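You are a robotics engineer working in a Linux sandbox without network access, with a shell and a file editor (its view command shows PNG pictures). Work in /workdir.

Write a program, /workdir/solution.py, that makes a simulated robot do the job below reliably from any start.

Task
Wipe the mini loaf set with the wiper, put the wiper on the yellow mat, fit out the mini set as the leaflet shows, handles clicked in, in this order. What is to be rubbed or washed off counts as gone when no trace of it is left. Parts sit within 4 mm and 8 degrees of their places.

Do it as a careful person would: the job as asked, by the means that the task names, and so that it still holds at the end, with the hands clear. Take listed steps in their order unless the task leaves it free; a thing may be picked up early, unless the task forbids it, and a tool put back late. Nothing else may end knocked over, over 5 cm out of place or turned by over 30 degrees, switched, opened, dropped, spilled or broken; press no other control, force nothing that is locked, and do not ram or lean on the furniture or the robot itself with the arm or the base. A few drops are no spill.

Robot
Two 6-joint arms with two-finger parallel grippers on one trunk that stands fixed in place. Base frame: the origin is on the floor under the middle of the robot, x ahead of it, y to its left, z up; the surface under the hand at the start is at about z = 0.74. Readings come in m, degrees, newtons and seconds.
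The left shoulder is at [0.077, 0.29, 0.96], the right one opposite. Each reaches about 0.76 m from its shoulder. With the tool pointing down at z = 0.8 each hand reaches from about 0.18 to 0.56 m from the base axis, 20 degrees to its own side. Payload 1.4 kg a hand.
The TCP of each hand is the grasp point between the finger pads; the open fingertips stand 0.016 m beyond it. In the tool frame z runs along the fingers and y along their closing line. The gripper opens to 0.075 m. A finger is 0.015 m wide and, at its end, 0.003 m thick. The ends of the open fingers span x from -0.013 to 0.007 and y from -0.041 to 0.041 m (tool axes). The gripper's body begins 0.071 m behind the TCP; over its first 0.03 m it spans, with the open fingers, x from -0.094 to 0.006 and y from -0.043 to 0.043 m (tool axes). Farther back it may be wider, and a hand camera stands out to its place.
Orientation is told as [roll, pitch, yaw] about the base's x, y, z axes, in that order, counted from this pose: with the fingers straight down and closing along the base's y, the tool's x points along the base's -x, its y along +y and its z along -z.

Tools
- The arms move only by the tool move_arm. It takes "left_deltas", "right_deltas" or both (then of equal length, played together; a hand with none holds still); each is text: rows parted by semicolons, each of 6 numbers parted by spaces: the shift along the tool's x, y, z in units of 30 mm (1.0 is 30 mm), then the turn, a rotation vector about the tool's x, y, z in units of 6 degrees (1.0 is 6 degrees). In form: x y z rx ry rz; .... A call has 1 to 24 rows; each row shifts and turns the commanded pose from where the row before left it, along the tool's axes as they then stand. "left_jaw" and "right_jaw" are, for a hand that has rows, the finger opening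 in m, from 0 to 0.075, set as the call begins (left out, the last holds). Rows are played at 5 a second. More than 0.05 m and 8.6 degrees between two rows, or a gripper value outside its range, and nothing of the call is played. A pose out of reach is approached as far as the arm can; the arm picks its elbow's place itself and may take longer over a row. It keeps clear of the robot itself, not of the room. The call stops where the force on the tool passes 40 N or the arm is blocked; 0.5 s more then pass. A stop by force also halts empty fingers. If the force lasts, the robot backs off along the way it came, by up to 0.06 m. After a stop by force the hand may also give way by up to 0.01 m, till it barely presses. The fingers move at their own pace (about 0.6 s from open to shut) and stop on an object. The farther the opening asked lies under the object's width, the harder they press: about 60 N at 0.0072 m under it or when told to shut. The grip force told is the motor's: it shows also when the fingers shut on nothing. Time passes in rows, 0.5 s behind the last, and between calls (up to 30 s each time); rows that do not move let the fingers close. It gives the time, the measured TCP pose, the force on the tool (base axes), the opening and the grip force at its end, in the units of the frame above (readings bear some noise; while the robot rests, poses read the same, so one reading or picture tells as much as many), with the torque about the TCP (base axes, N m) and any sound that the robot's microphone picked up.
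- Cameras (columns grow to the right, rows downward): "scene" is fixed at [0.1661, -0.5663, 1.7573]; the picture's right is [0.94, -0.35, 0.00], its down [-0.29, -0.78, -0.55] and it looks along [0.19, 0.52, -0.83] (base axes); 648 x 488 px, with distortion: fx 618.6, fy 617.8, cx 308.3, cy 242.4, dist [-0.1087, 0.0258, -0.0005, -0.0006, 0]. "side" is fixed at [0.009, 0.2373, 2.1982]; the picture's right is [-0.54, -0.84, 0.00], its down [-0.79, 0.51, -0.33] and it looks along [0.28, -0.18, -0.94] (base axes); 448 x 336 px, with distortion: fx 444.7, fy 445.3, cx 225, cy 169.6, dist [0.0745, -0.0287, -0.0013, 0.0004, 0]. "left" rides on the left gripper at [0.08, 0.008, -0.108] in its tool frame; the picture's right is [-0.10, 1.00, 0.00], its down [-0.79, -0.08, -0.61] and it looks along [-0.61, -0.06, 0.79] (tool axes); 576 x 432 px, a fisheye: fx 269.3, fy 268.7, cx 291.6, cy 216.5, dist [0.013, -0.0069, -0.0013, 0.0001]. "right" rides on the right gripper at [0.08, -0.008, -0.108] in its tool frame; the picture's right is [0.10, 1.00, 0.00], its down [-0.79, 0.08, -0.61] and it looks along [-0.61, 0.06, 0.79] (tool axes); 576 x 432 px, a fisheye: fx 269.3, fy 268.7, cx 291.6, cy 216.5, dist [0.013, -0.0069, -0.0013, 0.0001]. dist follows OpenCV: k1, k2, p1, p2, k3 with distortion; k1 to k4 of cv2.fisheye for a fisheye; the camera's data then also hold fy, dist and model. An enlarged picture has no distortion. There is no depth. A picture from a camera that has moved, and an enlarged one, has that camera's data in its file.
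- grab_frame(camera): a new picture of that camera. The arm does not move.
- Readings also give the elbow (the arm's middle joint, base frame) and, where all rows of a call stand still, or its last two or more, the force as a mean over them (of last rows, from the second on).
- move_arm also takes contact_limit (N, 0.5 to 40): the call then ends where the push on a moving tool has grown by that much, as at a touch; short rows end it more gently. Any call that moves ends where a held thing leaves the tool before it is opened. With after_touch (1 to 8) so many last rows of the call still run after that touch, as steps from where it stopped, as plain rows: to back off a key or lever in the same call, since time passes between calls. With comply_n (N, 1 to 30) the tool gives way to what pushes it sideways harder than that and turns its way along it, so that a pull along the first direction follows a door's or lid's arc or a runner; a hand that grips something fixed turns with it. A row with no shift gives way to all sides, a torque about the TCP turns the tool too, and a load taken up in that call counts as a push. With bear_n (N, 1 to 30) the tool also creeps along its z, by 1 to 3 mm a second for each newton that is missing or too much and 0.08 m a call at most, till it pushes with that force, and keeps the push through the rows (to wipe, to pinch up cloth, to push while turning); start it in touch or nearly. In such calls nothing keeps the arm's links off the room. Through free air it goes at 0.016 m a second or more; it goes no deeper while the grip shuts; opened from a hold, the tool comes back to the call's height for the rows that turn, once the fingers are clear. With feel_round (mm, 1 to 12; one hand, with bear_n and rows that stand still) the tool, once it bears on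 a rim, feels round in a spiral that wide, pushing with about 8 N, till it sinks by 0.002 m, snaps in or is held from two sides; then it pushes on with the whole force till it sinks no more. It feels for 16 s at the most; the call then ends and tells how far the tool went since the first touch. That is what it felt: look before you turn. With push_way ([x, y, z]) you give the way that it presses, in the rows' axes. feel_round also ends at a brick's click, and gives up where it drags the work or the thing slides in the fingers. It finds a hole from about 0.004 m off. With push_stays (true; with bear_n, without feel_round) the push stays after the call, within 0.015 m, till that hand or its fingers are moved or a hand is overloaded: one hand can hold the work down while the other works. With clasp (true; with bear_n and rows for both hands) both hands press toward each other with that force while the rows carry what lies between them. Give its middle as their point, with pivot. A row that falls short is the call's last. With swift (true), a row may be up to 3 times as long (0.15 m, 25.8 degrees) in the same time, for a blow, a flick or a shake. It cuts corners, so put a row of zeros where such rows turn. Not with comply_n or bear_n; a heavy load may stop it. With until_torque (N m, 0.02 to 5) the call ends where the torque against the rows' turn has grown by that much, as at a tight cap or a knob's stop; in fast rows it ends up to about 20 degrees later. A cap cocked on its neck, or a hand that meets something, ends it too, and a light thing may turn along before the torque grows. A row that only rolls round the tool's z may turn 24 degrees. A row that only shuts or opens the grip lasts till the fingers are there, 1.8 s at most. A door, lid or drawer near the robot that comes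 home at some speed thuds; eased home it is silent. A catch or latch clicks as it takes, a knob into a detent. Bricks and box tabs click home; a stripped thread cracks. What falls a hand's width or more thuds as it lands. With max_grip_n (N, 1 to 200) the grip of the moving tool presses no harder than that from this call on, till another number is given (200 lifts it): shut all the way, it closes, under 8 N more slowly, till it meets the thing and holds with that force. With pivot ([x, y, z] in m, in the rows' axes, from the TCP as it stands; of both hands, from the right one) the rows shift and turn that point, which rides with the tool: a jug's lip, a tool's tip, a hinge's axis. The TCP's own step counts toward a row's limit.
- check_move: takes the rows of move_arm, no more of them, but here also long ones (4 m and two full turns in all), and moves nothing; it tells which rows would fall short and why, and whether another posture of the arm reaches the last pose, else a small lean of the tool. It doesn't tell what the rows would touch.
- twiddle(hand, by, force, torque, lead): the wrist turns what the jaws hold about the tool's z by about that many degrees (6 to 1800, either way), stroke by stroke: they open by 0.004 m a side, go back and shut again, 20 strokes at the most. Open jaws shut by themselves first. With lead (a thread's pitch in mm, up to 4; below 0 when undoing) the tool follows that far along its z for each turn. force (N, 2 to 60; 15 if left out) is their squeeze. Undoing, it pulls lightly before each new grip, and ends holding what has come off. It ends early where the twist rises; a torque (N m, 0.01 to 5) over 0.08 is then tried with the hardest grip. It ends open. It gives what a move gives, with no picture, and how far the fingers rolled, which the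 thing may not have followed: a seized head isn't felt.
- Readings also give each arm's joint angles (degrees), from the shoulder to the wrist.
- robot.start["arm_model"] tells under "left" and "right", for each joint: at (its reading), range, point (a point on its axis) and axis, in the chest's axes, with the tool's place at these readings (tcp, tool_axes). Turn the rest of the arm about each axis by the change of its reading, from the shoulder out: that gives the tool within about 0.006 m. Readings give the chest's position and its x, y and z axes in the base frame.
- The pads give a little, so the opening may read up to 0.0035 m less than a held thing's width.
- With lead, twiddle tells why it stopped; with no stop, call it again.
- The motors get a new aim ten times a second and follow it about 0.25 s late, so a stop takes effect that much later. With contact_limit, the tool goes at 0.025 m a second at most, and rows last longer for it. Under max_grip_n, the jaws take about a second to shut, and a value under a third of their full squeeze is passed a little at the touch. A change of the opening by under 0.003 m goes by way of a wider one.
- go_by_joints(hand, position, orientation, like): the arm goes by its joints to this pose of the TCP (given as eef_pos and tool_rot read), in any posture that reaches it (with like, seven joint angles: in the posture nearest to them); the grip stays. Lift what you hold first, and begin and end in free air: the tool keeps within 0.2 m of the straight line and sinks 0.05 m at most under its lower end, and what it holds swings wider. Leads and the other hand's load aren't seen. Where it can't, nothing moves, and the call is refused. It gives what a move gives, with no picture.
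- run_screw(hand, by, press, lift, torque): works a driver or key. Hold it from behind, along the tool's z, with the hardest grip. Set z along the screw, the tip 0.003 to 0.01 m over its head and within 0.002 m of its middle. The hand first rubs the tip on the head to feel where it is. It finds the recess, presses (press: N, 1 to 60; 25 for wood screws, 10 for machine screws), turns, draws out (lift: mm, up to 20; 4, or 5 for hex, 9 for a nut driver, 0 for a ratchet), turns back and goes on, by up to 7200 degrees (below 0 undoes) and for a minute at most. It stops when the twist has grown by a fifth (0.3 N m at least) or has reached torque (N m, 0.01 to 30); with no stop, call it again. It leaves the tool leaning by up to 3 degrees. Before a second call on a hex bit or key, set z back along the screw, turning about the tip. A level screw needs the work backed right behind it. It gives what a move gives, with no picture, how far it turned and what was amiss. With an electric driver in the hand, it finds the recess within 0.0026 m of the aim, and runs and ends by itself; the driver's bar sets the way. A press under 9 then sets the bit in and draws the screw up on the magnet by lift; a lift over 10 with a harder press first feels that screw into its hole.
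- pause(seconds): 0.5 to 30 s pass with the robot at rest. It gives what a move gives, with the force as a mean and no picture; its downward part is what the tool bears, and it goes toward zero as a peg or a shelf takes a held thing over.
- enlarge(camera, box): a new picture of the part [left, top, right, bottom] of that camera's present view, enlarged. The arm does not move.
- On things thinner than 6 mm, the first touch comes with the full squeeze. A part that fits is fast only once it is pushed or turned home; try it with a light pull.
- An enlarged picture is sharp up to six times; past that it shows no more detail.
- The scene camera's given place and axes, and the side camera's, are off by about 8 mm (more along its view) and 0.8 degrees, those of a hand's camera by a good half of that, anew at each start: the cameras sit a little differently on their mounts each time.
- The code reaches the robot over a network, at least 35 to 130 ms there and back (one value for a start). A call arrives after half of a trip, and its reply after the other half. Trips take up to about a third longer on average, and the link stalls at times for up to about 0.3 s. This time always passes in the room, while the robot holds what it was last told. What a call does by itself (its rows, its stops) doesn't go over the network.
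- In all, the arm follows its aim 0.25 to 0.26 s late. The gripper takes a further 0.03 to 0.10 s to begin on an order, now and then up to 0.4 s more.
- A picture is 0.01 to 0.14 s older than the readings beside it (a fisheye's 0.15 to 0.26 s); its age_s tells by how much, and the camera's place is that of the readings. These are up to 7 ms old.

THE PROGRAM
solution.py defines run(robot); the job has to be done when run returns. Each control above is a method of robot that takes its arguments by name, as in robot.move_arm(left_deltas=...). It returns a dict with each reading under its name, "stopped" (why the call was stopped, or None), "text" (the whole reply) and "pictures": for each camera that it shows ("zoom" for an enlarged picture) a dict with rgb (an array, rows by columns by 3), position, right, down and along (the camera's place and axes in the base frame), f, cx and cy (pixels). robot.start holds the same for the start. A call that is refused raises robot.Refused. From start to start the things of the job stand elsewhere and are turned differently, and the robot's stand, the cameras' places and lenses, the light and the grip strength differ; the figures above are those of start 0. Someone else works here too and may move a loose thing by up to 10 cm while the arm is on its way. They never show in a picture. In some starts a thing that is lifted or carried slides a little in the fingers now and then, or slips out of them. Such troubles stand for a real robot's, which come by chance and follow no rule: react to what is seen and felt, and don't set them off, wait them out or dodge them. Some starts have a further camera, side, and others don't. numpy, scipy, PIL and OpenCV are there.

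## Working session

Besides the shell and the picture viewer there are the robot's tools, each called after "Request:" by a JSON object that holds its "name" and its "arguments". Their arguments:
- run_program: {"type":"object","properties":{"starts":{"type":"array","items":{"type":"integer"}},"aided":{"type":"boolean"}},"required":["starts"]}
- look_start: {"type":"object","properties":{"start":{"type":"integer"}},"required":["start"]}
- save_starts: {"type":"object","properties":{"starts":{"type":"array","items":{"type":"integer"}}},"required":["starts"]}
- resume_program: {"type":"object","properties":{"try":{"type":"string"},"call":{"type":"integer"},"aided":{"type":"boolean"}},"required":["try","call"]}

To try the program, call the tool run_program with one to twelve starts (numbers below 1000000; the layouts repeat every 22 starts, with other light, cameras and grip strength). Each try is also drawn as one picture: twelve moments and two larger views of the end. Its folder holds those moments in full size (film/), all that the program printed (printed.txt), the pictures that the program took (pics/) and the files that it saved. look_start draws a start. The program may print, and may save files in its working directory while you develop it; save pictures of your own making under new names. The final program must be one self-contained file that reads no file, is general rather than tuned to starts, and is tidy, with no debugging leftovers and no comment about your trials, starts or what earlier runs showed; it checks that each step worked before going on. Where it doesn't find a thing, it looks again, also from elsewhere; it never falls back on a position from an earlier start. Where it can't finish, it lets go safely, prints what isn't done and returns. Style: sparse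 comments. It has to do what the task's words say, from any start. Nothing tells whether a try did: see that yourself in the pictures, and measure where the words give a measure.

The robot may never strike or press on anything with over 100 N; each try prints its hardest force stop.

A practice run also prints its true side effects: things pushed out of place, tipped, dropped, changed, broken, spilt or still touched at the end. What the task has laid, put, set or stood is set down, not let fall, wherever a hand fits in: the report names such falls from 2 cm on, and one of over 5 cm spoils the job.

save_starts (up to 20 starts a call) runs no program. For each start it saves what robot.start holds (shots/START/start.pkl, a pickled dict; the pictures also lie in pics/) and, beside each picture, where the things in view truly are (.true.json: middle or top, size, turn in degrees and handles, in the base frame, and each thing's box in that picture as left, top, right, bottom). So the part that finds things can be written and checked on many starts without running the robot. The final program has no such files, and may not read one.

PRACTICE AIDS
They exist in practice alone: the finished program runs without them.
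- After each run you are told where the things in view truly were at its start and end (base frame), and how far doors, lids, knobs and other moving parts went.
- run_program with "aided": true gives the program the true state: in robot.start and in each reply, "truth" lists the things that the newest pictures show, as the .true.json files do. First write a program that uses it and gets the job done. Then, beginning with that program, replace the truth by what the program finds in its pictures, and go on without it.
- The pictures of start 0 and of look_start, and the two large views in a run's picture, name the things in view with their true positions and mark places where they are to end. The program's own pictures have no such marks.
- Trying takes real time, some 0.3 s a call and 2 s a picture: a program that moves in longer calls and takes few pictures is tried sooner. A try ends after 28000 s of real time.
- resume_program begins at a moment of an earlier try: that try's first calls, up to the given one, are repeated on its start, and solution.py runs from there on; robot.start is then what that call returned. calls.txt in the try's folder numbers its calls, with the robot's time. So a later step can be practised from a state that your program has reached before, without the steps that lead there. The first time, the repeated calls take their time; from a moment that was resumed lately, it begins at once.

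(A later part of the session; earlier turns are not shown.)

```bash
cd /workdir; cat src/a_geom.py src/b_vision.py
```

```text
import cv2
import numpy as np
from scipy import ndimage
from scipy.linalg import block_diag
from scipy.spatial import ConvexHull
from scipy.spatial.transform import Rotation

MM = 0.001
TABLE = 0.74
DOWN = np.diag([-1.0, 1.0, -1.0])
inv = np.linalg.inv
norm = np.linalg.norm


# ---------------------------------------------------------------- poses

def rotmat(v):
    return Rotation.from_rotvec(v).as_matrix()


def rotvec(R):
    return Rotation.from_matrix(R).as_rotvec()


def turn(axis, deg):
    a, i = np.radians(deg), 'xyz'.index(axis)
    j, k, R = (i + 1) % 3, (i + 2) % 3, np.zeros(np.shape(a) + (3, 3))
    R[..., i, i], R[..., j, j], R[..., k, k], R[..., k, j], R[..., j, k] = 1, np.cos(a), np.cos(a), np.sin(a), -np.sin(a)
    return R


def frame(p=(0, 0, 0), R=np.eye(3)):
    T = np.zeros(np.broadcast_shapes(np.shape(p)[:-1], np.shape(R)[:-2]) + (4, 4))
    T[..., :3, :3], T[..., :3, 3], T[..., 3, 3] = R, p, 1
    return T


def offset(x=0.0, y=0.0, z=0.0, R=np.eye(3)):
    """A pose whose shift is given in mm."""
    return frame(np.stack(np.broadcast_arrays(x, y, z), -1) * MM, R)


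def grid(*ranges):
    """All combinations of the values, one array for each range."""
    return [v.ravel() for v in np.meshgrid(*ranges, indexing='ij')]


def flat(x, y, yaw=0.0, z=TABLE):
    return frame(np.stack(np.broadcast_arrays(x, y, z), -1), turn('z', yaw))


def tool(p, yaw=0.0, lean=0.0):
    """Tool pose; with lean above 0 the fingers point away from the hand's camera."""
    return frame(p, turn('z', yaw) @ turn('y', np.negative(lean)) @ DOWN)


def tips(x, y, z, yaw=0.0, lean=0.0, roll=0.0):
    """Tool pose with the fingertips at a place given in mm; the roll is about the x axis of that place."""
    return offset(x, y, z, turn('x', roll) @ turn('z', yaw) @ turn('y', np.negative(lean)) @ DOWN) @ offset(z=-16)


def raised(T, mm):
    return offset(z=mm) @ T


def backed(T, mm):
    """A tool pose drawn up within the plane between its fingers."""
    closing = T[..., :3, 1]
    return frame(unit([0, 0, 1] - closing * closing[..., 2:]) * mm * MM) @ T


def apply(T, P):
    P = np.asarray(P, float)
    return P @ np.swapaxes(T[..., :3, :3], -1, -2) + (T[..., None, :3, 3] if T.ndim > 2 else T[:3, 3])


def yaw_of(T):
    return np.degrees(np.arctan2(T[1, 0], T[0, 0]))


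def upright(T):
    return flat(*T[:2, 3], yaw_of(T), T[2, 3])


def tilt_of(T):
    return np.degrees(np.arccos(np.clip(T[2, 2], -1, 1)))


def wrap(deg, period=360.0):
    return (deg + period / 2) % period - period / 2


def unit(v):
    return v / (norm(v, axis=-1, keepdims=True) + 1e-12)


def twist(v):
    return frame(v[:3], rotmat(v[3:]))


def untwist(T):
    return np.r_[T[:3, 3], rotvec(T[:3, :3])]


def between(A, B, share):
    return frame(A[:3, 3] + share * (B[:3, 3] - A[:3, 3]),
                 A[:3, :3] @ rotmat(share * rotvec(A[:3, :3].T @ B[:3, :3])))


def gap(A, B):
    """Distance in mm and angle in degrees between two poses."""
    v = untwist(inv(A) @ B)
    return norm(v[:3]) / MM, np.degrees(norm(v[3:]))


def adjoint(T):
    R = T[:3, :3]
    return np.block([[R, np.cross(T[:3, 3], R.T).T], [np.zeros((3, 3)), R]])


def spread(mm, deg):
    """Covariance of a twist from deviations in mm and degrees."""
    return np.diag(np.r_[np.broadcast_to(mm, 3) * MM, np.radians(np.broadcast_to(deg, 3))] ** 2)


def carried(cov, T):
    A = adjoint(T)
    return A @ cov @ A.T


# ---------------------------------------------------------------- pictures

EDGE = 0.025
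NO_FACES = np.zeros((0, 4, 3))


class Shape:
    """Edge samples, opaque four-sided faces and solid boxes of a rigid thing, given in mm."""

    def __init__(self):
        self.P, self.D = np.zeros((0, 3)), np.zeros((0, 3))
        self.radius, self.tag = np.zeros(0), np.zeros(0, str)
        self.faces, self.seats, self.halves = NO_FACES, np.zeros((0, 4, 4)), np.zeros((0, 3))

    def line(self, a, b, tag, radius=0.0, step=4.0, n=None):
        a, b = np.array(a, float), np.array(b, float)
        n = n or max(1, round(norm(b - a) / step))
        P = (a + np.outer((np.arange(n) + 0.5) / n, b - a)) * MM
        for r in ([radius, -radius] if radius else [0.0]):
            self.P, self.D = np.r_[self.P, P], np.r_[self.D, np.tile(unit(b - a), (n, 1))]
            self.radius, self.tag = np.r_[self.radius, [r * MM] * n], np.r_[self.tag, [tag] * n]

    def ring(self, c, r, tag, n=8):
        for t in np.arange(n) * 2 * np.pi / n:
            p, d = c + r * np.array([np.cos(t), np.sin(t), 0]), np.array([-np.sin(t), np.cos(t), 0])
            self.line(p - d, p + d, tag, n=1)

    def face(self, *corners):
        self.faces = np.r_[self.faces, np.array([corners], float) * MM]

    def band(self, lower, upper):
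        for i in range(4):
            self.face(lower[i - 1], lower[i], upper[i], upper[i - 1])

    def block(self, lower, upper):
        self.band(lower, upper)
        self.face(*lower)
        self.face(*upper)

    def solid(self, x0, x1, y0, y1, z0, z1, T=np.eye(4)):
        self.seats = np.r_[self.seats, [T @ offset((x0 + x1) / 2, (y0 + y1) / 2, (z0 + z1) / 2)]]
        self.halves = np.r_[self.halves, [np.abs([x1 - x0, y1 - y0, z1 - z0]) * MM / 2]]

    def box(self, x0, x1, y0, y1, z0, z1):
        self.block(oblong(x0, x1, y0, y1, z0), oblong(x0, x1, y0, y1, z1))
        self.solid(x0, x1, y0, y1, z0, z1)

    def add(self, other, T):
        self.P, self.D = np.r_[self.P, apply(T, other.P)], np.r_[self.D, other.D @ T[:3, :3].T]
        self.radius, self.tag = np.r_[self.radius, other.radius], np.r_[self.tag, other.tag]
        self.faces = np.r_[self.faces, apply(T, other.faces)]

    def corners(self):
        return apply(self.seats, self.halves[:, None] * np.transpose(grid(*[(-1, 1)] * 3)))

    def rims(self):
        """Points along the edges of the solids."""
        return np.concatenate([np.linspace(box[i], box[i + k], int(norm(box[i + k] - box[i]) / (3.5 * MM)) + 2)
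                               for box in self.corners() for k in (1, 2, 4) for i in range(8) if not i & k])

    def outline(self, T):
        """Sample points in the camera's frame; those of a rod lie on its silhouette."""
        P, D = apply(T, self.P), self.D @ T[:3, :3].T
        return P + self.radius[:, None] * unit(np.cross(D, P)), D


def oblong(x0, x1, y0, y1, z):
    return [(x0, y0, z), (x1, y0, z), (x1, y1, z), (x0, y1, z)]


def hidden(P, faces, slack=0.4 * MM):
    """Which points lie behind one of the faces, all in the camera's frame."""
    if not len(faces) or not len(P):
        return np.zeros(len(P), bool)
    sides = np.cross(faces, np.roll(faces, -1, 1))
    s = (P @ sides.reshape(-1, 3).T).reshape(len(P), -1, 4)
    within = (s > 0).all(2) | (s < 0).all(2)
    n = unit(np.cross(faces[:, 2] - faces[:, 0], faces[:, 3] - faces[:, 1]))
    d = (n * faces.mean(1)).sum(1)
    n, d = n * np.sign(d)[:, None], np.abs(d)
    return (within & (P @ n.T > d + slack)).any(1)


class Picture:
    BINS = 8

    def __init__(self, rgb):
        self.rgb, (self.h, self.w) = rgb, rgb.shape[:2]
        self.grad = self.maps = None

    def gradients(self):
        if self.grad is None:
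            soft = cv2.GaussianBlur(np.log(self.rgb.astype(np.float32) + 0.3 * self.rgb.mean()), (0, 0), 0.8)
            self.grad = np.dstack([cv2.Sobel(soft, -1, 1, 0) / 8, cv2.Sobel(soft, -1, 0, 1) / 8])
        return self.grad

    @staticmethod
    def strength(gx, gy, nx, ny):
        across = norm(gx * nx + gy * ny, axis=-1)
        return np.maximum(across - 0.8 * norm(gy * nx - gx * ny, axis=-1), 0)

    def edge_maps(self):
        """Per edge direction and per tolerance, how surely an edge passes each pixel."""
        if self.maps is None:
            g = self.gradients()
            u, v = np.meshgrid(np.arange(self.w, dtype=np.float32), np.arange(self.h, dtype=np.float32))
            self.maps = {r: np.zeros((self.BINS, self.h, self.w), np.float32) for r in (1, 2, 4)}
            for b in range(self.BINS):
                nx, ny = float(np.cos(b * np.pi / self.BINS)), float(np.sin(b * np.pi / self.BINS))
                s = self.strength(g[..., :3], g[..., 3:], nx, ny)
                crest = np.all([s >= cv2.remap(s, u + k * nx, v + k * ny, cv2.INTER_LINEAR) for k in (-1, 1)], 0)
                s = crest * s * s / (s * s + EDGE ** 2)
                for r in self.maps:
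                    disc = cv2.getStructuringElement(cv2.MORPH_ELLIPSE, (2 * r + 1, 2 * r + 1))
                    m = cv2.GaussianBlur(cv2.dilate(s, disc), (0, 0), 0.6 * r)
                    self.maps[r][b, 1:-1, 1:-1] = (m - 0.5 * cv2.blur(m, (31, 31)))[1:-1, 1:-1]
        return self.maps

    def profiles(self, uv, n, reach):
        """Edge strength along the normals n, in half-pixel steps."""
        d = np.arange(-2 * reach, 2 * reach + 1) / 2
        at = (uv[:, None] + d[:, None] * n[:, None]).astype(np.float32)
        g = self.gradients()
        gx, gy = (cv2.remap(np.ascontiguousarray(part), at[..., 0], at[..., 1], cv2.INTER_CUBIC)
                  for part in (g[..., :3], g[..., 3:]))
        return d, self.strength(gx, gy, n[:, 0, None, None], n[:, 1, None, None])


class View(Picture):
    """A picture with its lens, and the faces in the camera's frame that hide parts of it."""

    def __init__(self, picture):
        super().__init__(picture['rgb'])
        axes = np.stack([picture['right'], picture['down'], picture['along']], 1)
        self.told = frame(picture['position'], Rotation.from_matrix(axes).as_matrix())
        self.c, self.cover, self.fisheye = picture, NO_FACES, picture.get('model') == 'fisheye'

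    def project(self, P):
        c, (x, y, z) = self.c, np.moveaxis(P, -1, 0)
        k = c.get('dist', np.zeros(5))
        if self.fisheye:
            r = np.hypot(x, y) + 1e-12
            t = np.arctan2(r, z)
            g = t * (1 + k[0] * t ** 2 + k[1] * t ** 4 + k[2] * t ** 6 + k[3] * t ** 8) / r
            x, y = x * g, y * g
        else:
            x, y = (np.clip(v / np.maximum(z, 1e-4), -4, 4) for v in (x, y))
            r = np.minimum(x * x + y * y, 1.0)
            g = 1 + k[0] * r + k[1] * r ** 2 + k[4] * r ** 3
            x, y = (x * g + 2 * k[2] * x * y + k[3] * (r + 2 * x * x),
                    y * g + k[2] * (r + 2 * y * y) + 2 * k[3] * x * y)
        return np.stack([c['cx'] + c['f'] * x, c['cy'] + c.get('fy', c['f']) * y], -1) - 0.5

    def in_sight(self, P, margin=4):
        u, v = np.moveaxis(self.project(P), -1, 0)
        ok = (u > margin) & (u < self.w - 1 - margin) & (v > margin) & (v < self.h - 1 - margin)
        return ok & (P[..., 2] > (0.5 if self.fisheye else 0.2) * norm(P, axis=-1))

    def colours(self, P):
        """The colours at a grid of points in the camera's frame, and where the picture has them."""
        uv = self.project(P).astype(np.float32)
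        return cv2.remap(self.rgb, uv, None, cv2.INTER_LINEAR, borderMode=cv2.BORDER_REPLICATE), self.in_sight(P, 1)

    def samples(self, shape, T, cover=None):
        """Pixels, normals and their change with a twist of the shape at T in the camera's frame."""
        P, D = shape.outline(T)
        uv = self.project(P)
        t = self.project(P + 1e-4 * D) - uv
        moves = np.stack([np.broadcast_to(a, P.shape) for a in T[:3, :3].T]
                         + [np.cross(a, P - T[:3, 3]) for a in T[:3, :3].T], 1)
        J = (self.project(P[:, None] + 1e-5 * moves) - uv[:, None]) / 1e-5
        seen = self.in_sight(P) & (norm(np.cross(D, unit(P)), axis=1) > 0.25)
        if cover is not None:
            seen[seen] = ~hidden(P[seen], np.r_[apply(T, shape.faces), self.cover, cover])
        return uv, unit(t[:, ::-1] * [1, -1]), J, seen


class Fit:
    """A shape's pose in a camera's frame, with its covariance and the share of edges that were met."""

    def __init__(self, T, cov, met=np.zeros(0), tags=np.zeros(0, str), off=0.0):
        self.T, self.cov, self.count, self.off = T, cov, len(met), off
        self.score = met.mean() if len(met) else 0.0
        self.tab = met[tags == 'tab'].mean() if (tags == 'tab').sum() > 7 else self.score


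def edge_offsets(view, uv, n, reach):
    """Offsets of the edge crests along each normal, and how sure each is."""
    d, s = view.profiles(uv, n, reach)
    a, b, c = s[:, :-2], s[:, 1:-1], s[:, 2:]
    crest = (b > a) & (b >= c)
    at = d[1:-1] + 0.25 * (a - c) / np.minimum(a - 2 * b + c, -1e-9) * crest
    return at, crest * b * b / (b * b + EDGE ** 2)


def refine(view, shape, T, prior, cov, cover=NO_FACES, widths=(2.0, 1.4, 1.0, 0.7, 0.7)):
    """Draws the shape's edges onto the picture's."""
    known = inv(cov)
    seen = view.samples(shape, T, cover)[3]
    if seen.sum() < 8:
        return Fit(T, cov)
    share = min(1.0, 40 / seen.sum())
    for width in widths:
        uv, n, J, _ = (v[seen] for v in view.samples(shape, T))
        A = (J * n[:, None]).sum(2)
        at, sure = edge_offsets(view, uv, n, int(3 * width) + 1)
        step, away = np.zeros(6), untwist(inv(prior) @ T)
        for _ in range(6):
            w = sure * np.exp(-0.5 * ((at - (A @ step)[:, None]) / width) ** 2)
            total = w.sum(1)
            aim = (w * at).sum(1) / (total + 1e-9)
            weight = share * total / (total + 0.25) / 0.5 ** 2
            H = (A.T * weight) @ A + known
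            step = np.linalg.solve(H, A.T @ (weight * aim) - known @ away)
        T = T @ twist(step)
    away = untwist(inv(prior) @ T)
    return Fit(T, inv(H), w.max(1), shape.tag[seen], float(np.sqrt(away @ known @ away)))


def locate(view, shape, prior, cov, cover=NO_FACES, tries=6):
    """Finds the shape within about three deviations of the prior, in the camera's frame."""
    uv, n, J, seen = view.samples(shape, prior, cover)
    if seen.sum() < 8:
        return Fit(prior, cov)
    rng = np.random.default_rng(0)
    pick = rng.permutation(np.flatnonzero(seen))[:400]
    L = np.linalg.cholesky(cov + 1e-14 * np.eye(6))
    B = np.einsum('nkd,kj->jnd', J[pick], L)
    _, sigma, axes = np.linalg.svd(B.reshape(6, -1).T / np.sqrt(len(pick)), full_matrices=False)
    B, L = np.einsum('ij,jnd->ind', axes, B).astype(np.float32), L @ axes.T
    layer = np.round(np.arctan2(n[pick, 1], n[pick, 0]) * view.BINS / np.pi).astype(int) % view.BINS
    maps, base = view.edge_maps(), uv[pick].astype(np.float32) + 0.5
    caution = max(0.003, 0.5 / len(pick))

    def worth(Z, r, count):
        out = []
        for z in np.array_split(Z, len(Z) // 4000 + 1):
            at = (base[:count] + np.tensordot(z.astype(np.float32), B[:, :count], 1)).astype(np.int32)
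            out.append(maps[r][layer[:count], at[..., 1].clip(0, view.h - 1), at[..., 0].clip(0, view.w - 1)].mean(1))
        return np.concatenate(out) - caution * (Z * Z).sum(1)

    def best_apart(Z, value, keep, apart):
        chosen = []
        for i in np.argsort(-value)[:40 * keep]:
            if not chosen or norm((Z[chosen] - Z[i]) * sigma, axis=1).min() > apart:
                chosen.append(i)
                if len(chosen) == keep:
                    break
        return Z[chosen]

    count = int(np.clip(6 * np.prod(np.maximum(1.0, sigma * 0.8)), 300, 100000))
    Z = np.r_[np.zeros((1, 6)), 1.25 * rng.standard_normal((count, 6))]
    Z = best_apart(Z, worth(Z, 4, 120), 120, 4.0)
    for r, jump, keep in ((4, 2.0, 60), (2, 1.2, 24), (1, 0.6, tries)):
        value = worth(Z, r, 400)
        for _ in range(10):
            trial = Z[:, None] + rng.standard_normal((len(Z), 12, 6)) * np.minimum(0.6, jump / (sigma + 1e-9))
            v = worth(trial.reshape(-1, 6), r, 400).reshape(len(Z), -1)
            better = v.max(1) > value
            Z[better], value[better] = trial[better, v.argmax(1)[better]], v.max(1)[better]
        Z = best_apart(Z, value, keep, r + 0.5)
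    fits = [refine(view, shape, prior @ twist(L @ z), prior, cov, cover) for z in Z]
    return max(fits, key=lambda f: f.score * min(1.0, f.count / seen.sum()) ** 0.3 - caution * f.off ** 2)


def around(point, reach):
    return np.repeat(point[:2], 2) + np.array([-1, 1, -1, 1]) * reach


def level_grid(area, z, cell):
    X, Y = np.meshgrid(np.arange(area[0], area[1], cell), np.arange(area[2], area[3], cell))
    return np.dstack([X, Y, np.full_like(X, z)])


def sightings(view, camera, shape, rest, area, yaws, taken, keep):
    """Likely poses of a shape that lies as at rest, turned by one of the yaws, in the area and off the taken outlines."""
    P, D = apply(rest, shape.P), shape.D @ rest[:3, :3].T
    P += shape.radius[:, None] * unit(np.cross(D, [0, 0, 1]))
    level = np.abs(D[:, 2]) < 0.3
    crowd = (np.abs(P[:, None, 2] - P[level, 2]) < 2.5 * MM).sum(1) * level
    z = P[crowd.argmax(), 2]
    use = np.random.default_rng(0).permutation(np.flatnonzero(level & (np.abs(P[:, 2] - z) < 4 * MM)))[:90]
    P, D, cell = P[use], D[use], 1.8 * MM
    pad = int(norm(P[:, :2], axis=1).max() / cell) + 2
    points = level_grid(np.add(area, np.array([-1, 1, -1, 1]) * pad * cell), z, cell)
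    rgb, shown = view.colours(apply(inv(camera), points))
    maps = Picture(rgb).edge_maps()[1] * shown
    h, w = np.subtract(shown.shape, 2 * pad)
    worth = np.zeros((len(yaws), h, w), np.float32)
    for total, yaw in zip(worth, yaws):
        at, d = np.round(P @ turn('z', yaw).T / cell).astype(int) + pad, D @ turn('z', yaw).T
        layers = np.round(np.arctan2(d[:, 0], -d[:, 1]) * view.BINS / np.pi).astype(int) % view.BINS
        for layer, (i, j, _) in zip(layers, at):
            total += maps[layer, j:j + h, i:i + w]
    best, found = worth.max(0), []
    for outline in taken:
        cv2.fillConvexPoly(best, cv2.convexHull(((outline[:, :2] - area[::2]) / cell).astype(np.int32)), -1.0)
    for _ in range(keep):
        j, i = np.unravel_index(best.argmax(), best.shape)
        found.append(flat(*points[j + pad, i + pad, :2], yaws[worth[:, j, i].argmax()], 0) @ rest)
        best[max(j - 6, 0):j + 7, max(i - 6, 0):i + 7] = -1.0
    return found


def agreement(view, shape, poses, r, count):
    """How well some of a shape's edges meet the picture's, for many poses in the base frame."""
    use = np.random.default_rng(0).permutation(len(shape.P))[:count]
    T = (inv(view.camera) @ poses).astype(np.float32)
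    uv, on = (view.project(P) for P in (apply(T, shape.P[use] + step * shape.D[use]).astype(np.float32) for step in (0, MM)))
    layer = np.round(np.arctan2(*np.moveaxis((on - uv) * [1, -1], -1, 0)) * view.BINS / np.pi).astype(int) % view.BINS
    u, v = np.moveaxis((uv + 0.5).astype(int), -1, 0)
    return view.edge_maps()[r][layer, v.clip(0, view.h - 1), u.clip(0, view.w - 1)].mean(1)


def landings(views, shape, rest, last, room, keep=10):
    """Likely poses of a shape that fell from its last pose and now lies on what was there, level or aslant."""
    rng, area, rims = np.random.default_rng(0), around(last[:3, 3], 0.25), shape.rims()
    heights = ndimage.minimum_filter(room.heights(level_grid(area, 0.0, MM)), 2)
    rest = rest @ frame(-shape.P.mean(0))
    lever = np.radians(norm(apply(rest, rims), axis=1).max() / MM)

    def poses(Z):
        T = offset(Z[:, 0], Z[:, 1], 0, turn('z', Z[:, 2]) @ turn('x', Z[:, 3]) @ turn('y', Z[:, 4])) @ rest
        P = apply(T.astype(np.float32), rims)
        i = ((P[..., :2] - area[::2]) / MM).astype(int).clip(0, min(heights.shape) - 1)
        T[:, 2, 3] += (heights[i[..., 1], i[..., 0]] - P[..., 2]).max(1)
        return T

    def best(Z, r, count, keep, apart):
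        value = np.concatenate([sum(agreement(view, shape, T, r, count) for view in views)
                                for T in map(poses, np.array_split(Z, len(Z) // 3000 + 1))])
        Z = Z[np.argsort(-value)]
        first = np.unique(np.round(Z * [1, 1, lever, lever / 2, lever / 2] / apart), axis=0, return_index=True)[1]
        return Z[np.sort(first)[:keep]]

    scatter = np.array([[18, 18, 12, 0, 0], [45, 45, 200, 0, 0], [18, 18, 12, 15, 15], [30, 30, 200, 30, 30]])
    Z = np.r_[apply(last, shape.P.mean(0))[:2] / MM, yaw_of(last), 0, 0] + rng.standard_normal((240000, 5)) * np.tile(scatter, (60000, 1))
    Z = best(Z, 4, 30, 1200, 4)
    for r, jump, count, apart in ((4, 3, 500, 5), (4, 2, 200, 6), (2, 1.5, 100, 7), (2, 1, 50, 9), (2, 0.6, keep, 12)):
        steps = rng.standard_normal((len(Z), 24, 5)) * jump / [1, 1, lever, lever / 2, lever / 2]
        steps[:, :10, 3:], steps[:, 0] = 0, 0
        Z = best((Z[:, None] + steps).reshape(-1, 5), r, 80, count, apart)
    return poses(Z)
```

```bash
cd /workdir; cat src/c_shapes.py src/d_belief.py src/f_kinds.py
```

```text
# ---------------------------------------------------------------- shapes (mm, z from the table or the thing's foot)

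PITCH = 98.0
RIM_X, RIM_Y, RIM_Z, BEAD = 80.2, 37.3, 55.9, 2.3
TIN_X, TIN_Y, TIN_Z = 71.0, 28.0, 7.5
SOCKET_X, SOCKET_Y, SOCKET_Z, BAR_Z = 40.0, 151.9, 46.7, 60.6


def set_shape():
    s = Shape()
    bead = [(BEAD * np.cos(a), RIM_Z + BEAD * np.sin(a)) for a in np.radians(np.arange(-60, 300, 60))]
    for y in (-PITCH, 0, PITCH):
        for out, z in bead[:5]:
            for k in (-1, 1):
                s.line((7 - RIM_X, y + k * (RIM_Y + out), z), (RIM_X - 7, y + k * (RIM_Y + out), z), 'rim', n=14)
                s.line((k * (RIM_X + out), y - RIM_Y + 7, z), (k * (RIM_X + out), y + RIM_Y - 7, z), 'rim', n=9)
        rings = [oblong(-RIM_X - out, RIM_X + out, y - RIM_Y - out, y + RIM_Y + out, z) for out, z in bead]
        for i in range(3):
            s.band(rings[i], rings[i + 3])
        bottom = oblong(-TIN_X, TIN_X, y - TIN_Y, y + TIN_Y, TIN_Z)
        s.band(bottom, rings[5])
        s.face(*bottom)
        for k in (-1, 1):
            s.solid(-RIM_X, RIM_X, 0, k * 3.5, 0, 51, offset(0, y + k * TIN_Y, TIN_Z, turn('x', -k * 8)))
            s.solid(0, k * 3.5, -RIM_Y, RIM_Y, 0, 51, offset(k * TIN_X, y, TIN_Z, turn('y', k * 8)))
    s.solid(-96, 90, -157, 157, 0, TIN_Z)
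    s.solid(-96, -80, -157, 157, 0, 22)
    # the leaflet leans back from just behind the set
    s.solid(0, 350, -215, 215, -30, 0, offset(96, 0, 0, turn('y', -52)))
    for k in (-1, 1):
        for x, y, z in ((80.3, 147, SOCKET_Z), (77.8, 144.5, SOCKET_Z), (80.3, 147, 22)):
            s.line((k * x, -147, z), (k * x, 147, z), 'strap', n=36)
            s.line((-78, k * y, z), (78, k * y, z), 'strap', n=20)
        s.solid(-80.3, 80.3, k * 140, k * 147, 0, SOCKET_Z)
        for x in (-SOCKET_X, SOCKET_X):
            y = k * SOCKET_Y
            s.ring((x, y, SOCKET_Z), 5.1, 'socket', 12)
            s.ring((x, y, SOCKET_Z), 3.0, 'socket', 8)
            s.line((x, y, SOCKET_Z - 22), (x, y, SOCKET_Z - 2), 'socket', 5.1, n=4)
            s.line((np.sign(x) * 80.3, k * 147, 22), (np.sign(x) * 80.3, k * 147, SOCKET_Z), 'strap', n=5)
            s.box(x - 3.5, x + 3.5, k * 147, k * 155.5, 20, SOCKET_Z)
    s.band(oblong(-80.3, 80.3, -147, 147, 22), oblong(-80.3, 80.3, -147, 147, SOCKET_Z))
    return s


def floor_shape():
    s = Shape()
    for k in (-1, 1):
        s.line((-67, k * 26.9, 6), (67, k * 26.9, 6), 'edge', n=26)
        s.line((k * 70, -24, 6), (k * 70, 24, 6), 'edge', n=12)
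        for x in (18, 32, 46, 60):
            for y in (-14, 0, 14):
                s.ring((k * x, y, 6), 2.55, 'hole', 6)
        s.line((k * 4.5, -20, 23.8), (k * 4.5, 20, 23.8), 'cheek', n=10)
        for y in (-20, 20):
            s.line((k * 4.5, y, 6), (k * 4.5, y, 23.8), 'cheek', n=4)
    s.box(-4.5, 4.5, -20, 20, 6, 23.8)
    s.face(*oblong(-70, 70, -26.9, 26.9, 6))
    s.solid(-70, 70, -26.9, 26.9, 0, 6)
    return s


def lid_shape():
    s = Shape()
    for k in (-1, 1):
        s.line((-84, k * 41.9, 9.4), (84.5, k * 41.9, 9.4), 'edge', n=32)
        s.line((-84, k * 41.9, 0), (84.5, k * 41.9, 0), 'foot', n=16)
        s.line((84.5, k * 41.9, 1), (84.5, k * 41.9, 8.4), 'foot', n=3)
        s.line((-84, k * 20, 9.4), (-84, k * 41.9, 9.4), 'edge', n=6)
        for x in (-83.6, -81.1):
            s.line((x, k * 20, 10.4), (x, k * 20, 28.3), 'tab', n=4)
    s.line((84.5, -41.9, 9.4), (84.5, 41.9, 9.4), 'edge', n=24)
    for x in (-83.6, -81.1):
        s.line((x, -20, 29.3), (x, 20, 29.3), 'tab', n=8)
    for x in (-22.6, 25.4):
        s.ring((x, 0, 9.4), 1.85, 'hole', 8)
    s.box(-84, 84.5, -41.9, 41.9, 0, 9.4)
    s.box(-83.6, -81.1, -20, 20, 9.4, 29.3)
    return s


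def rack_shape():
    s = Shape()
    for z, tag, n in ((0, 'foot', 12), (18, 'edge', 24)):
        c = oblong(-55, 55, -130.7, 41, z)
        for i in range(4):
            s.line(c[i - 1], c[i], tag, n=n)
    s.box(-55, 55, -130.7, 41, 0, 18)
    return s


def divider_shape():
    s = Shape()
    for x in (-0.8, 0.8):
        c = [(x, -27.7, 0), (x, 27.7, 0), (x, 31.4, 40), (x, -31.4, 40)]
        for i in range(4):
            s.line(c[i - 1], c[i], 'edge', n=16 if i % 2 else 12)
    for _, y, z in c:
        s.line((-0.5, y, z), (0.5, y, z), 'corner', n=5)
    s.block(oblong(-0.8, 0.8, -27.7, 27.7, 0), oblong(-0.8, 0.8, -31.4, 31.4, 40))
    s.solid(-0.8, 0.8, -31.4, 31.4, 0, 40)
    return s


def handle_shape():
    s, end, core = Shape(), Shape(), Shape()
    end.ring((0, 0, 0), 5.5, 'end', 20)
    core.block(oblong(-29.5, 29.5, -6, 6, -3.3), oblong(-29.5, 29.5, -6, 6, 3.3))
    for x in (-SOCKET_X, SOCKET_X):
        s.line((x, 0, 4), (x, 0, 52), 'leg', 2.35, n=12)
        s.ring((x, 0, 0), 1.0, 'tip', 16)
        s.block(oblong(x - 0.6, x + 0.6, -0.6, 0.6, 0), oblong(x - 1.7, x + 1.7, -1.7, 1.7, 3))
        s.add(end, offset(31 * np.sign(x), 0, BAR_Z, turn('y', 90)))
    s.line((-28, 0, BAR_Z), (28, 0, BAR_Z), 'grip', 7.4, n=12)
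    for roll in (0, 60, 120):
        s.add(core, offset(z=BAR_Z, R=turn('x', roll)))
    s.solid(-42, 42, -2.4, 2.4, 0, 63)
    s.solid(-31, 31, -7, 7, 54, 68)
    return s


SLOTS = offset(np.array([-38, 0, 38]), 0, 4)
HOLES = offset(0, np.array([-70, -112]), 4)


def loaded_rack_shape():
    s = rack_shape()
    for shape, places in ((divider_shape(), SLOTS), (handle_shape(), HOLES)):
        for T in places:
            s.add(shape, T)
    return s


def block_shape(x, y, low, high):
    s = Shape()
    s.solid(-x, x, -y, y, low, high)
    return s


def finger_shape(width):
    """The outline of the open fingers that their camera sees, in the tool's frame."""
    s, y = Shape(), width / MM / 2
    for k in (-1, 1):
        outer = [(x, k * (y + t), z) for x, t, z in
                 ((6.1, 3.35, 13.8), (6.3, 5.65, 0), (6.55, 7.63, -11.8), (7.25, 23.1, -50.8), (7.45, 24, -63))]
        for a, b, n in zip(outer, outer[1:], (5, 5, 18, 5)):
            s.line(a, b, 'edge', n=n)
        s.line((6.05, k * (y + 1.2), 15.8), (6.05, k * (y + 2.4), 15.8), 'tip', n=2)
        if width > 0.05:
            s.line((-12.2, k * (y + 0.26), 8), (-39.2, k * (y + 1.93), -22), 'edge', n=12)
    return s


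def gripper_faces(width):
    """The fingers and the body, a little stouter than they are, in the tool's frame."""
    s, y = Shape(), width / MM / 2
    for k in (-1, 1):
        cuts = [oblong(back, 7.5, k * (y + inner), k * (y + outer), z) for z, back, inner, outer in
                ((17, -7, -0.8, 4.2), (-12, -33, -0.3, 9), (-30, -55, 0, 16.5), (-51, -95, 0, 25), (-72, -95, 0, 26))]
        for lower, upper in zip(cuts, cuts[1:]):
            s.block(lower, upper)
    s.box(-95, 9, -56, 56, -62, -105)
    return s.faces


# ---------------------------------------------------------------- what is known

class Belief:
    """One Gaussian over the errors of the arms, the cameras and the things."""

    def __init__(self):
        self.cov, self.parts = np.zeros((0, 0)), []

    def renew(self, part, cov):
        if part not in self.parts:
            part.slots = np.arange(len(cov)) + len(self.cov)
            self.cov = np.pad(self.cov, (0, len(cov)))
            self.parts.append(part)
        self.cov[part.slots], self.cov[:, part.slots] = 0, 0
        self.loosen(part.slots, cov)

    def loosen(self, slots, cov, keep=1.0):
        self.cov[slots] *= keep
        self.cov[:, slots] *= keep
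        self.cov[np.ix_(slots, slots)] += cov

    def slope(self, predict, parts):
        H, back = np.zeros((6, len(self.cov))), inv(predict())
        for part in parts:
            for slot, step in zip(part.slots, 1e-6 * np.eye(len(part.slots))):
                part.nudge(step)
                H[:, slot] = untwist(back @ predict()) / 1e-6
                part.nudge(-step)
        return H

    def measure(self, predict, parts, noise, fitter):
        """Gives the expected pose and its covariance to fitter and takes up the fit that it returns."""
        prior, H = predict(), self.slope(predict, parts)
        link = self.cov @ H.T
        S = H @ link + 1e-14 * np.eye(6)
        fit = fitter(prior, S + noise)
        if fit:
            weigh = inv(S + noise)
            goal = prior @ twist(S @ weigh @ untwist(inv(prior) @ fit.T))
            for _ in range(3):
                step = link @ np.linalg.solve(S, untwist(inv(predict()) @ goal))
                for part in self.parts:
                    part.nudge(step[part.slots])
            gain = link @ weigh
            self.cov -= gain @ (S + noise - fit.cov) @ gain.T
        return fit


class Thing:
    """A rigid thing. Its place is in the frame of what holds it (an arm, another thing or the base); None when lost."""

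    def __init__(self, kind):
        self.kind, self.name, self.shape = kind, kind.name, kind.shape
        self.place = self.holder = None
        self.done = self.traced = self.clicked = False

    @property
    def pose(self):
        return self.place if self.holder is None else self.holder.pose @ self.place

    @property
    def slotted(self):
        return self.kind is DIVIDER and self.holder is not None and tilt_of(self.place) < 15

    @property
    def stance(self):
        """Its pose, less the lean that a slot allows."""
        return upright(self.pose @ offset(z=9)) @ offset(z=-9) if self.slotted else self.pose

    def points(self):
        return apply(self.pose, self.shape.P)

    def nudge(self, step):
        if self.place is not None:
            self.place = self.place @ twist(step)


class FixedCamera:
    def __init__(self, name, picture, belief):
        self.name, self.lens = name, View(picture)
        self.camera = self.lens.told
        belief.renew(self, spread([6, 6, 12], 0.6))

    def nudge(self, step):
        self.camera = self.camera @ twist(step)

    def faces(self):
        return NO_FACES


# ---------------------------------------------------------------- kinds of things

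HALF_TURN = offset(R=turn('z', 180))
ON_TABLE = spread([3, 3, 0.3], [0.1, 0.1, 2])


class Grips:
    """Tool poses in a thing's frame, with their cost, the opening to come with and the width to be held."""

    def __init__(self, poses, cost, opening, width):
        self.poses, self.cost, self.opening, self.width = poses, cost, opening, width


class Kind:
    """A shape with the turns to try when it is sought, the ways to hold it, and how it lies when it has fallen."""

    def __init__(self, name, shape, yaws=None, grips=(), rest=np.eye(4), least=0.55):
        self.name, self.shape, self.yaws, self.grips, self.rest, self.least = name, shape, yaws, grips, rest, least


def plate_grips(x, heights, shifts, leans, opening, thickness):
    """Grips from above on the faces of an upright plate that faces along x."""
    z, shift, lean, way = grid(heights, shifts, leans, (-1, 1))
    cost = ((lean - 20) / 16) ** 2 + shift / 12 + (z - min(heights)) / 6
    return Grips(tips(x, way * shift, z, 90 * way, lean), cost, opening, thickness)


def edge_grips():
    """Grips across a divider's upper corners."""
    lean, yaw = grid((15, 25, 35), (0, 180))
    return Grips(tips(0, 0, 40, yaw, lean) @ offset(z=10), 3 + ((lean - 20) / 16) ** 2, 0.075, 0.0625)


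def handle_grips():
    shift, lean, roll, way = grid((0, -10), (15, 28, 38, 46), (-55, -45, -35, -20, 0, 20, 35, 45, 55), (-1, 1))
    poses = offset(z=BAR_Z, R=turn('x', roll)) @ tips(way * (shift + 11 * np.tan(np.radians(lean))), 0, -10, 90 - 90 * way, lean)
    return Grips(poses, ((lean - 25) / 18) ** 2 + ((np.abs(roll) - 15) / 30) ** 2 - shift / 20, 0.029, 0.0146)


SQUARE, HALF_ROUND, ROUND = np.arange(-24, 25, 3), np.arange(-90, 90, 4), np.arange(-180, 180, 6)
SET = Kind('loaf set', set_shape(), SQUARE, least=0.4)
RACK = Kind('rack', rack_shape(), SQUARE, least=0.45)
FLOOR = Kind('false floor', floor_shape(), HALF_ROUND, [plate_grips(0, (13, 16), (0, 9), (12, 20, 27, 33), 0.03, 0.009)])
DIVIDER = Kind('divider', divider_shape(), ROUND,
               [plate_grips(0, (26, 29), (0, 10), (12, 20, 28, 35, 41), 0.018, 0.0016), edge_grips()],
               offset(-20, 0, 0.8, turn('y', 90)))
LID = Kind('lid', lid_shape(), HALF_ROUND, [plate_grips(-82.3, (15.5,), (0,), (8, 16, 25, 34, 41), 0.024, 0.0024)])
HANDLE = Kind('handle', handle_shape(), ROUND, [handle_grips()], offset(0, 35, 1.2, turn('x', 84)), 0.42)
CLOTH = Kind('wiper', block_shape(60, 60, -10, 85))


def reddish(rgb):
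    r, g, b = np.moveaxis(rgb.astype(float) + 3, -1, 0)
    return (r > 1.65 * g) & (r > 1.3 * b) & (b > 0.75 * g)


def yellowish(rgb):
    r, g, b = np.moveaxis(rgb.astype(float) + 3, -1, 0)
    return (g > 1.65 * b) & (r > g) & (r < 1.65 * g)


def largest_patch(mask, least, thin=3):
    """The largest patch of a mask once its thin parts are gone; None if it has too few cells."""
    labels, n = ndimage.label(ndimage.binary_opening(mask, np.ones((thin, thin))))
    sizes = np.bincount(labels.ravel(), minlength=2)[1:]
    return labels == sizes.argmax() + 1 if sizes.max() >= least else None
```

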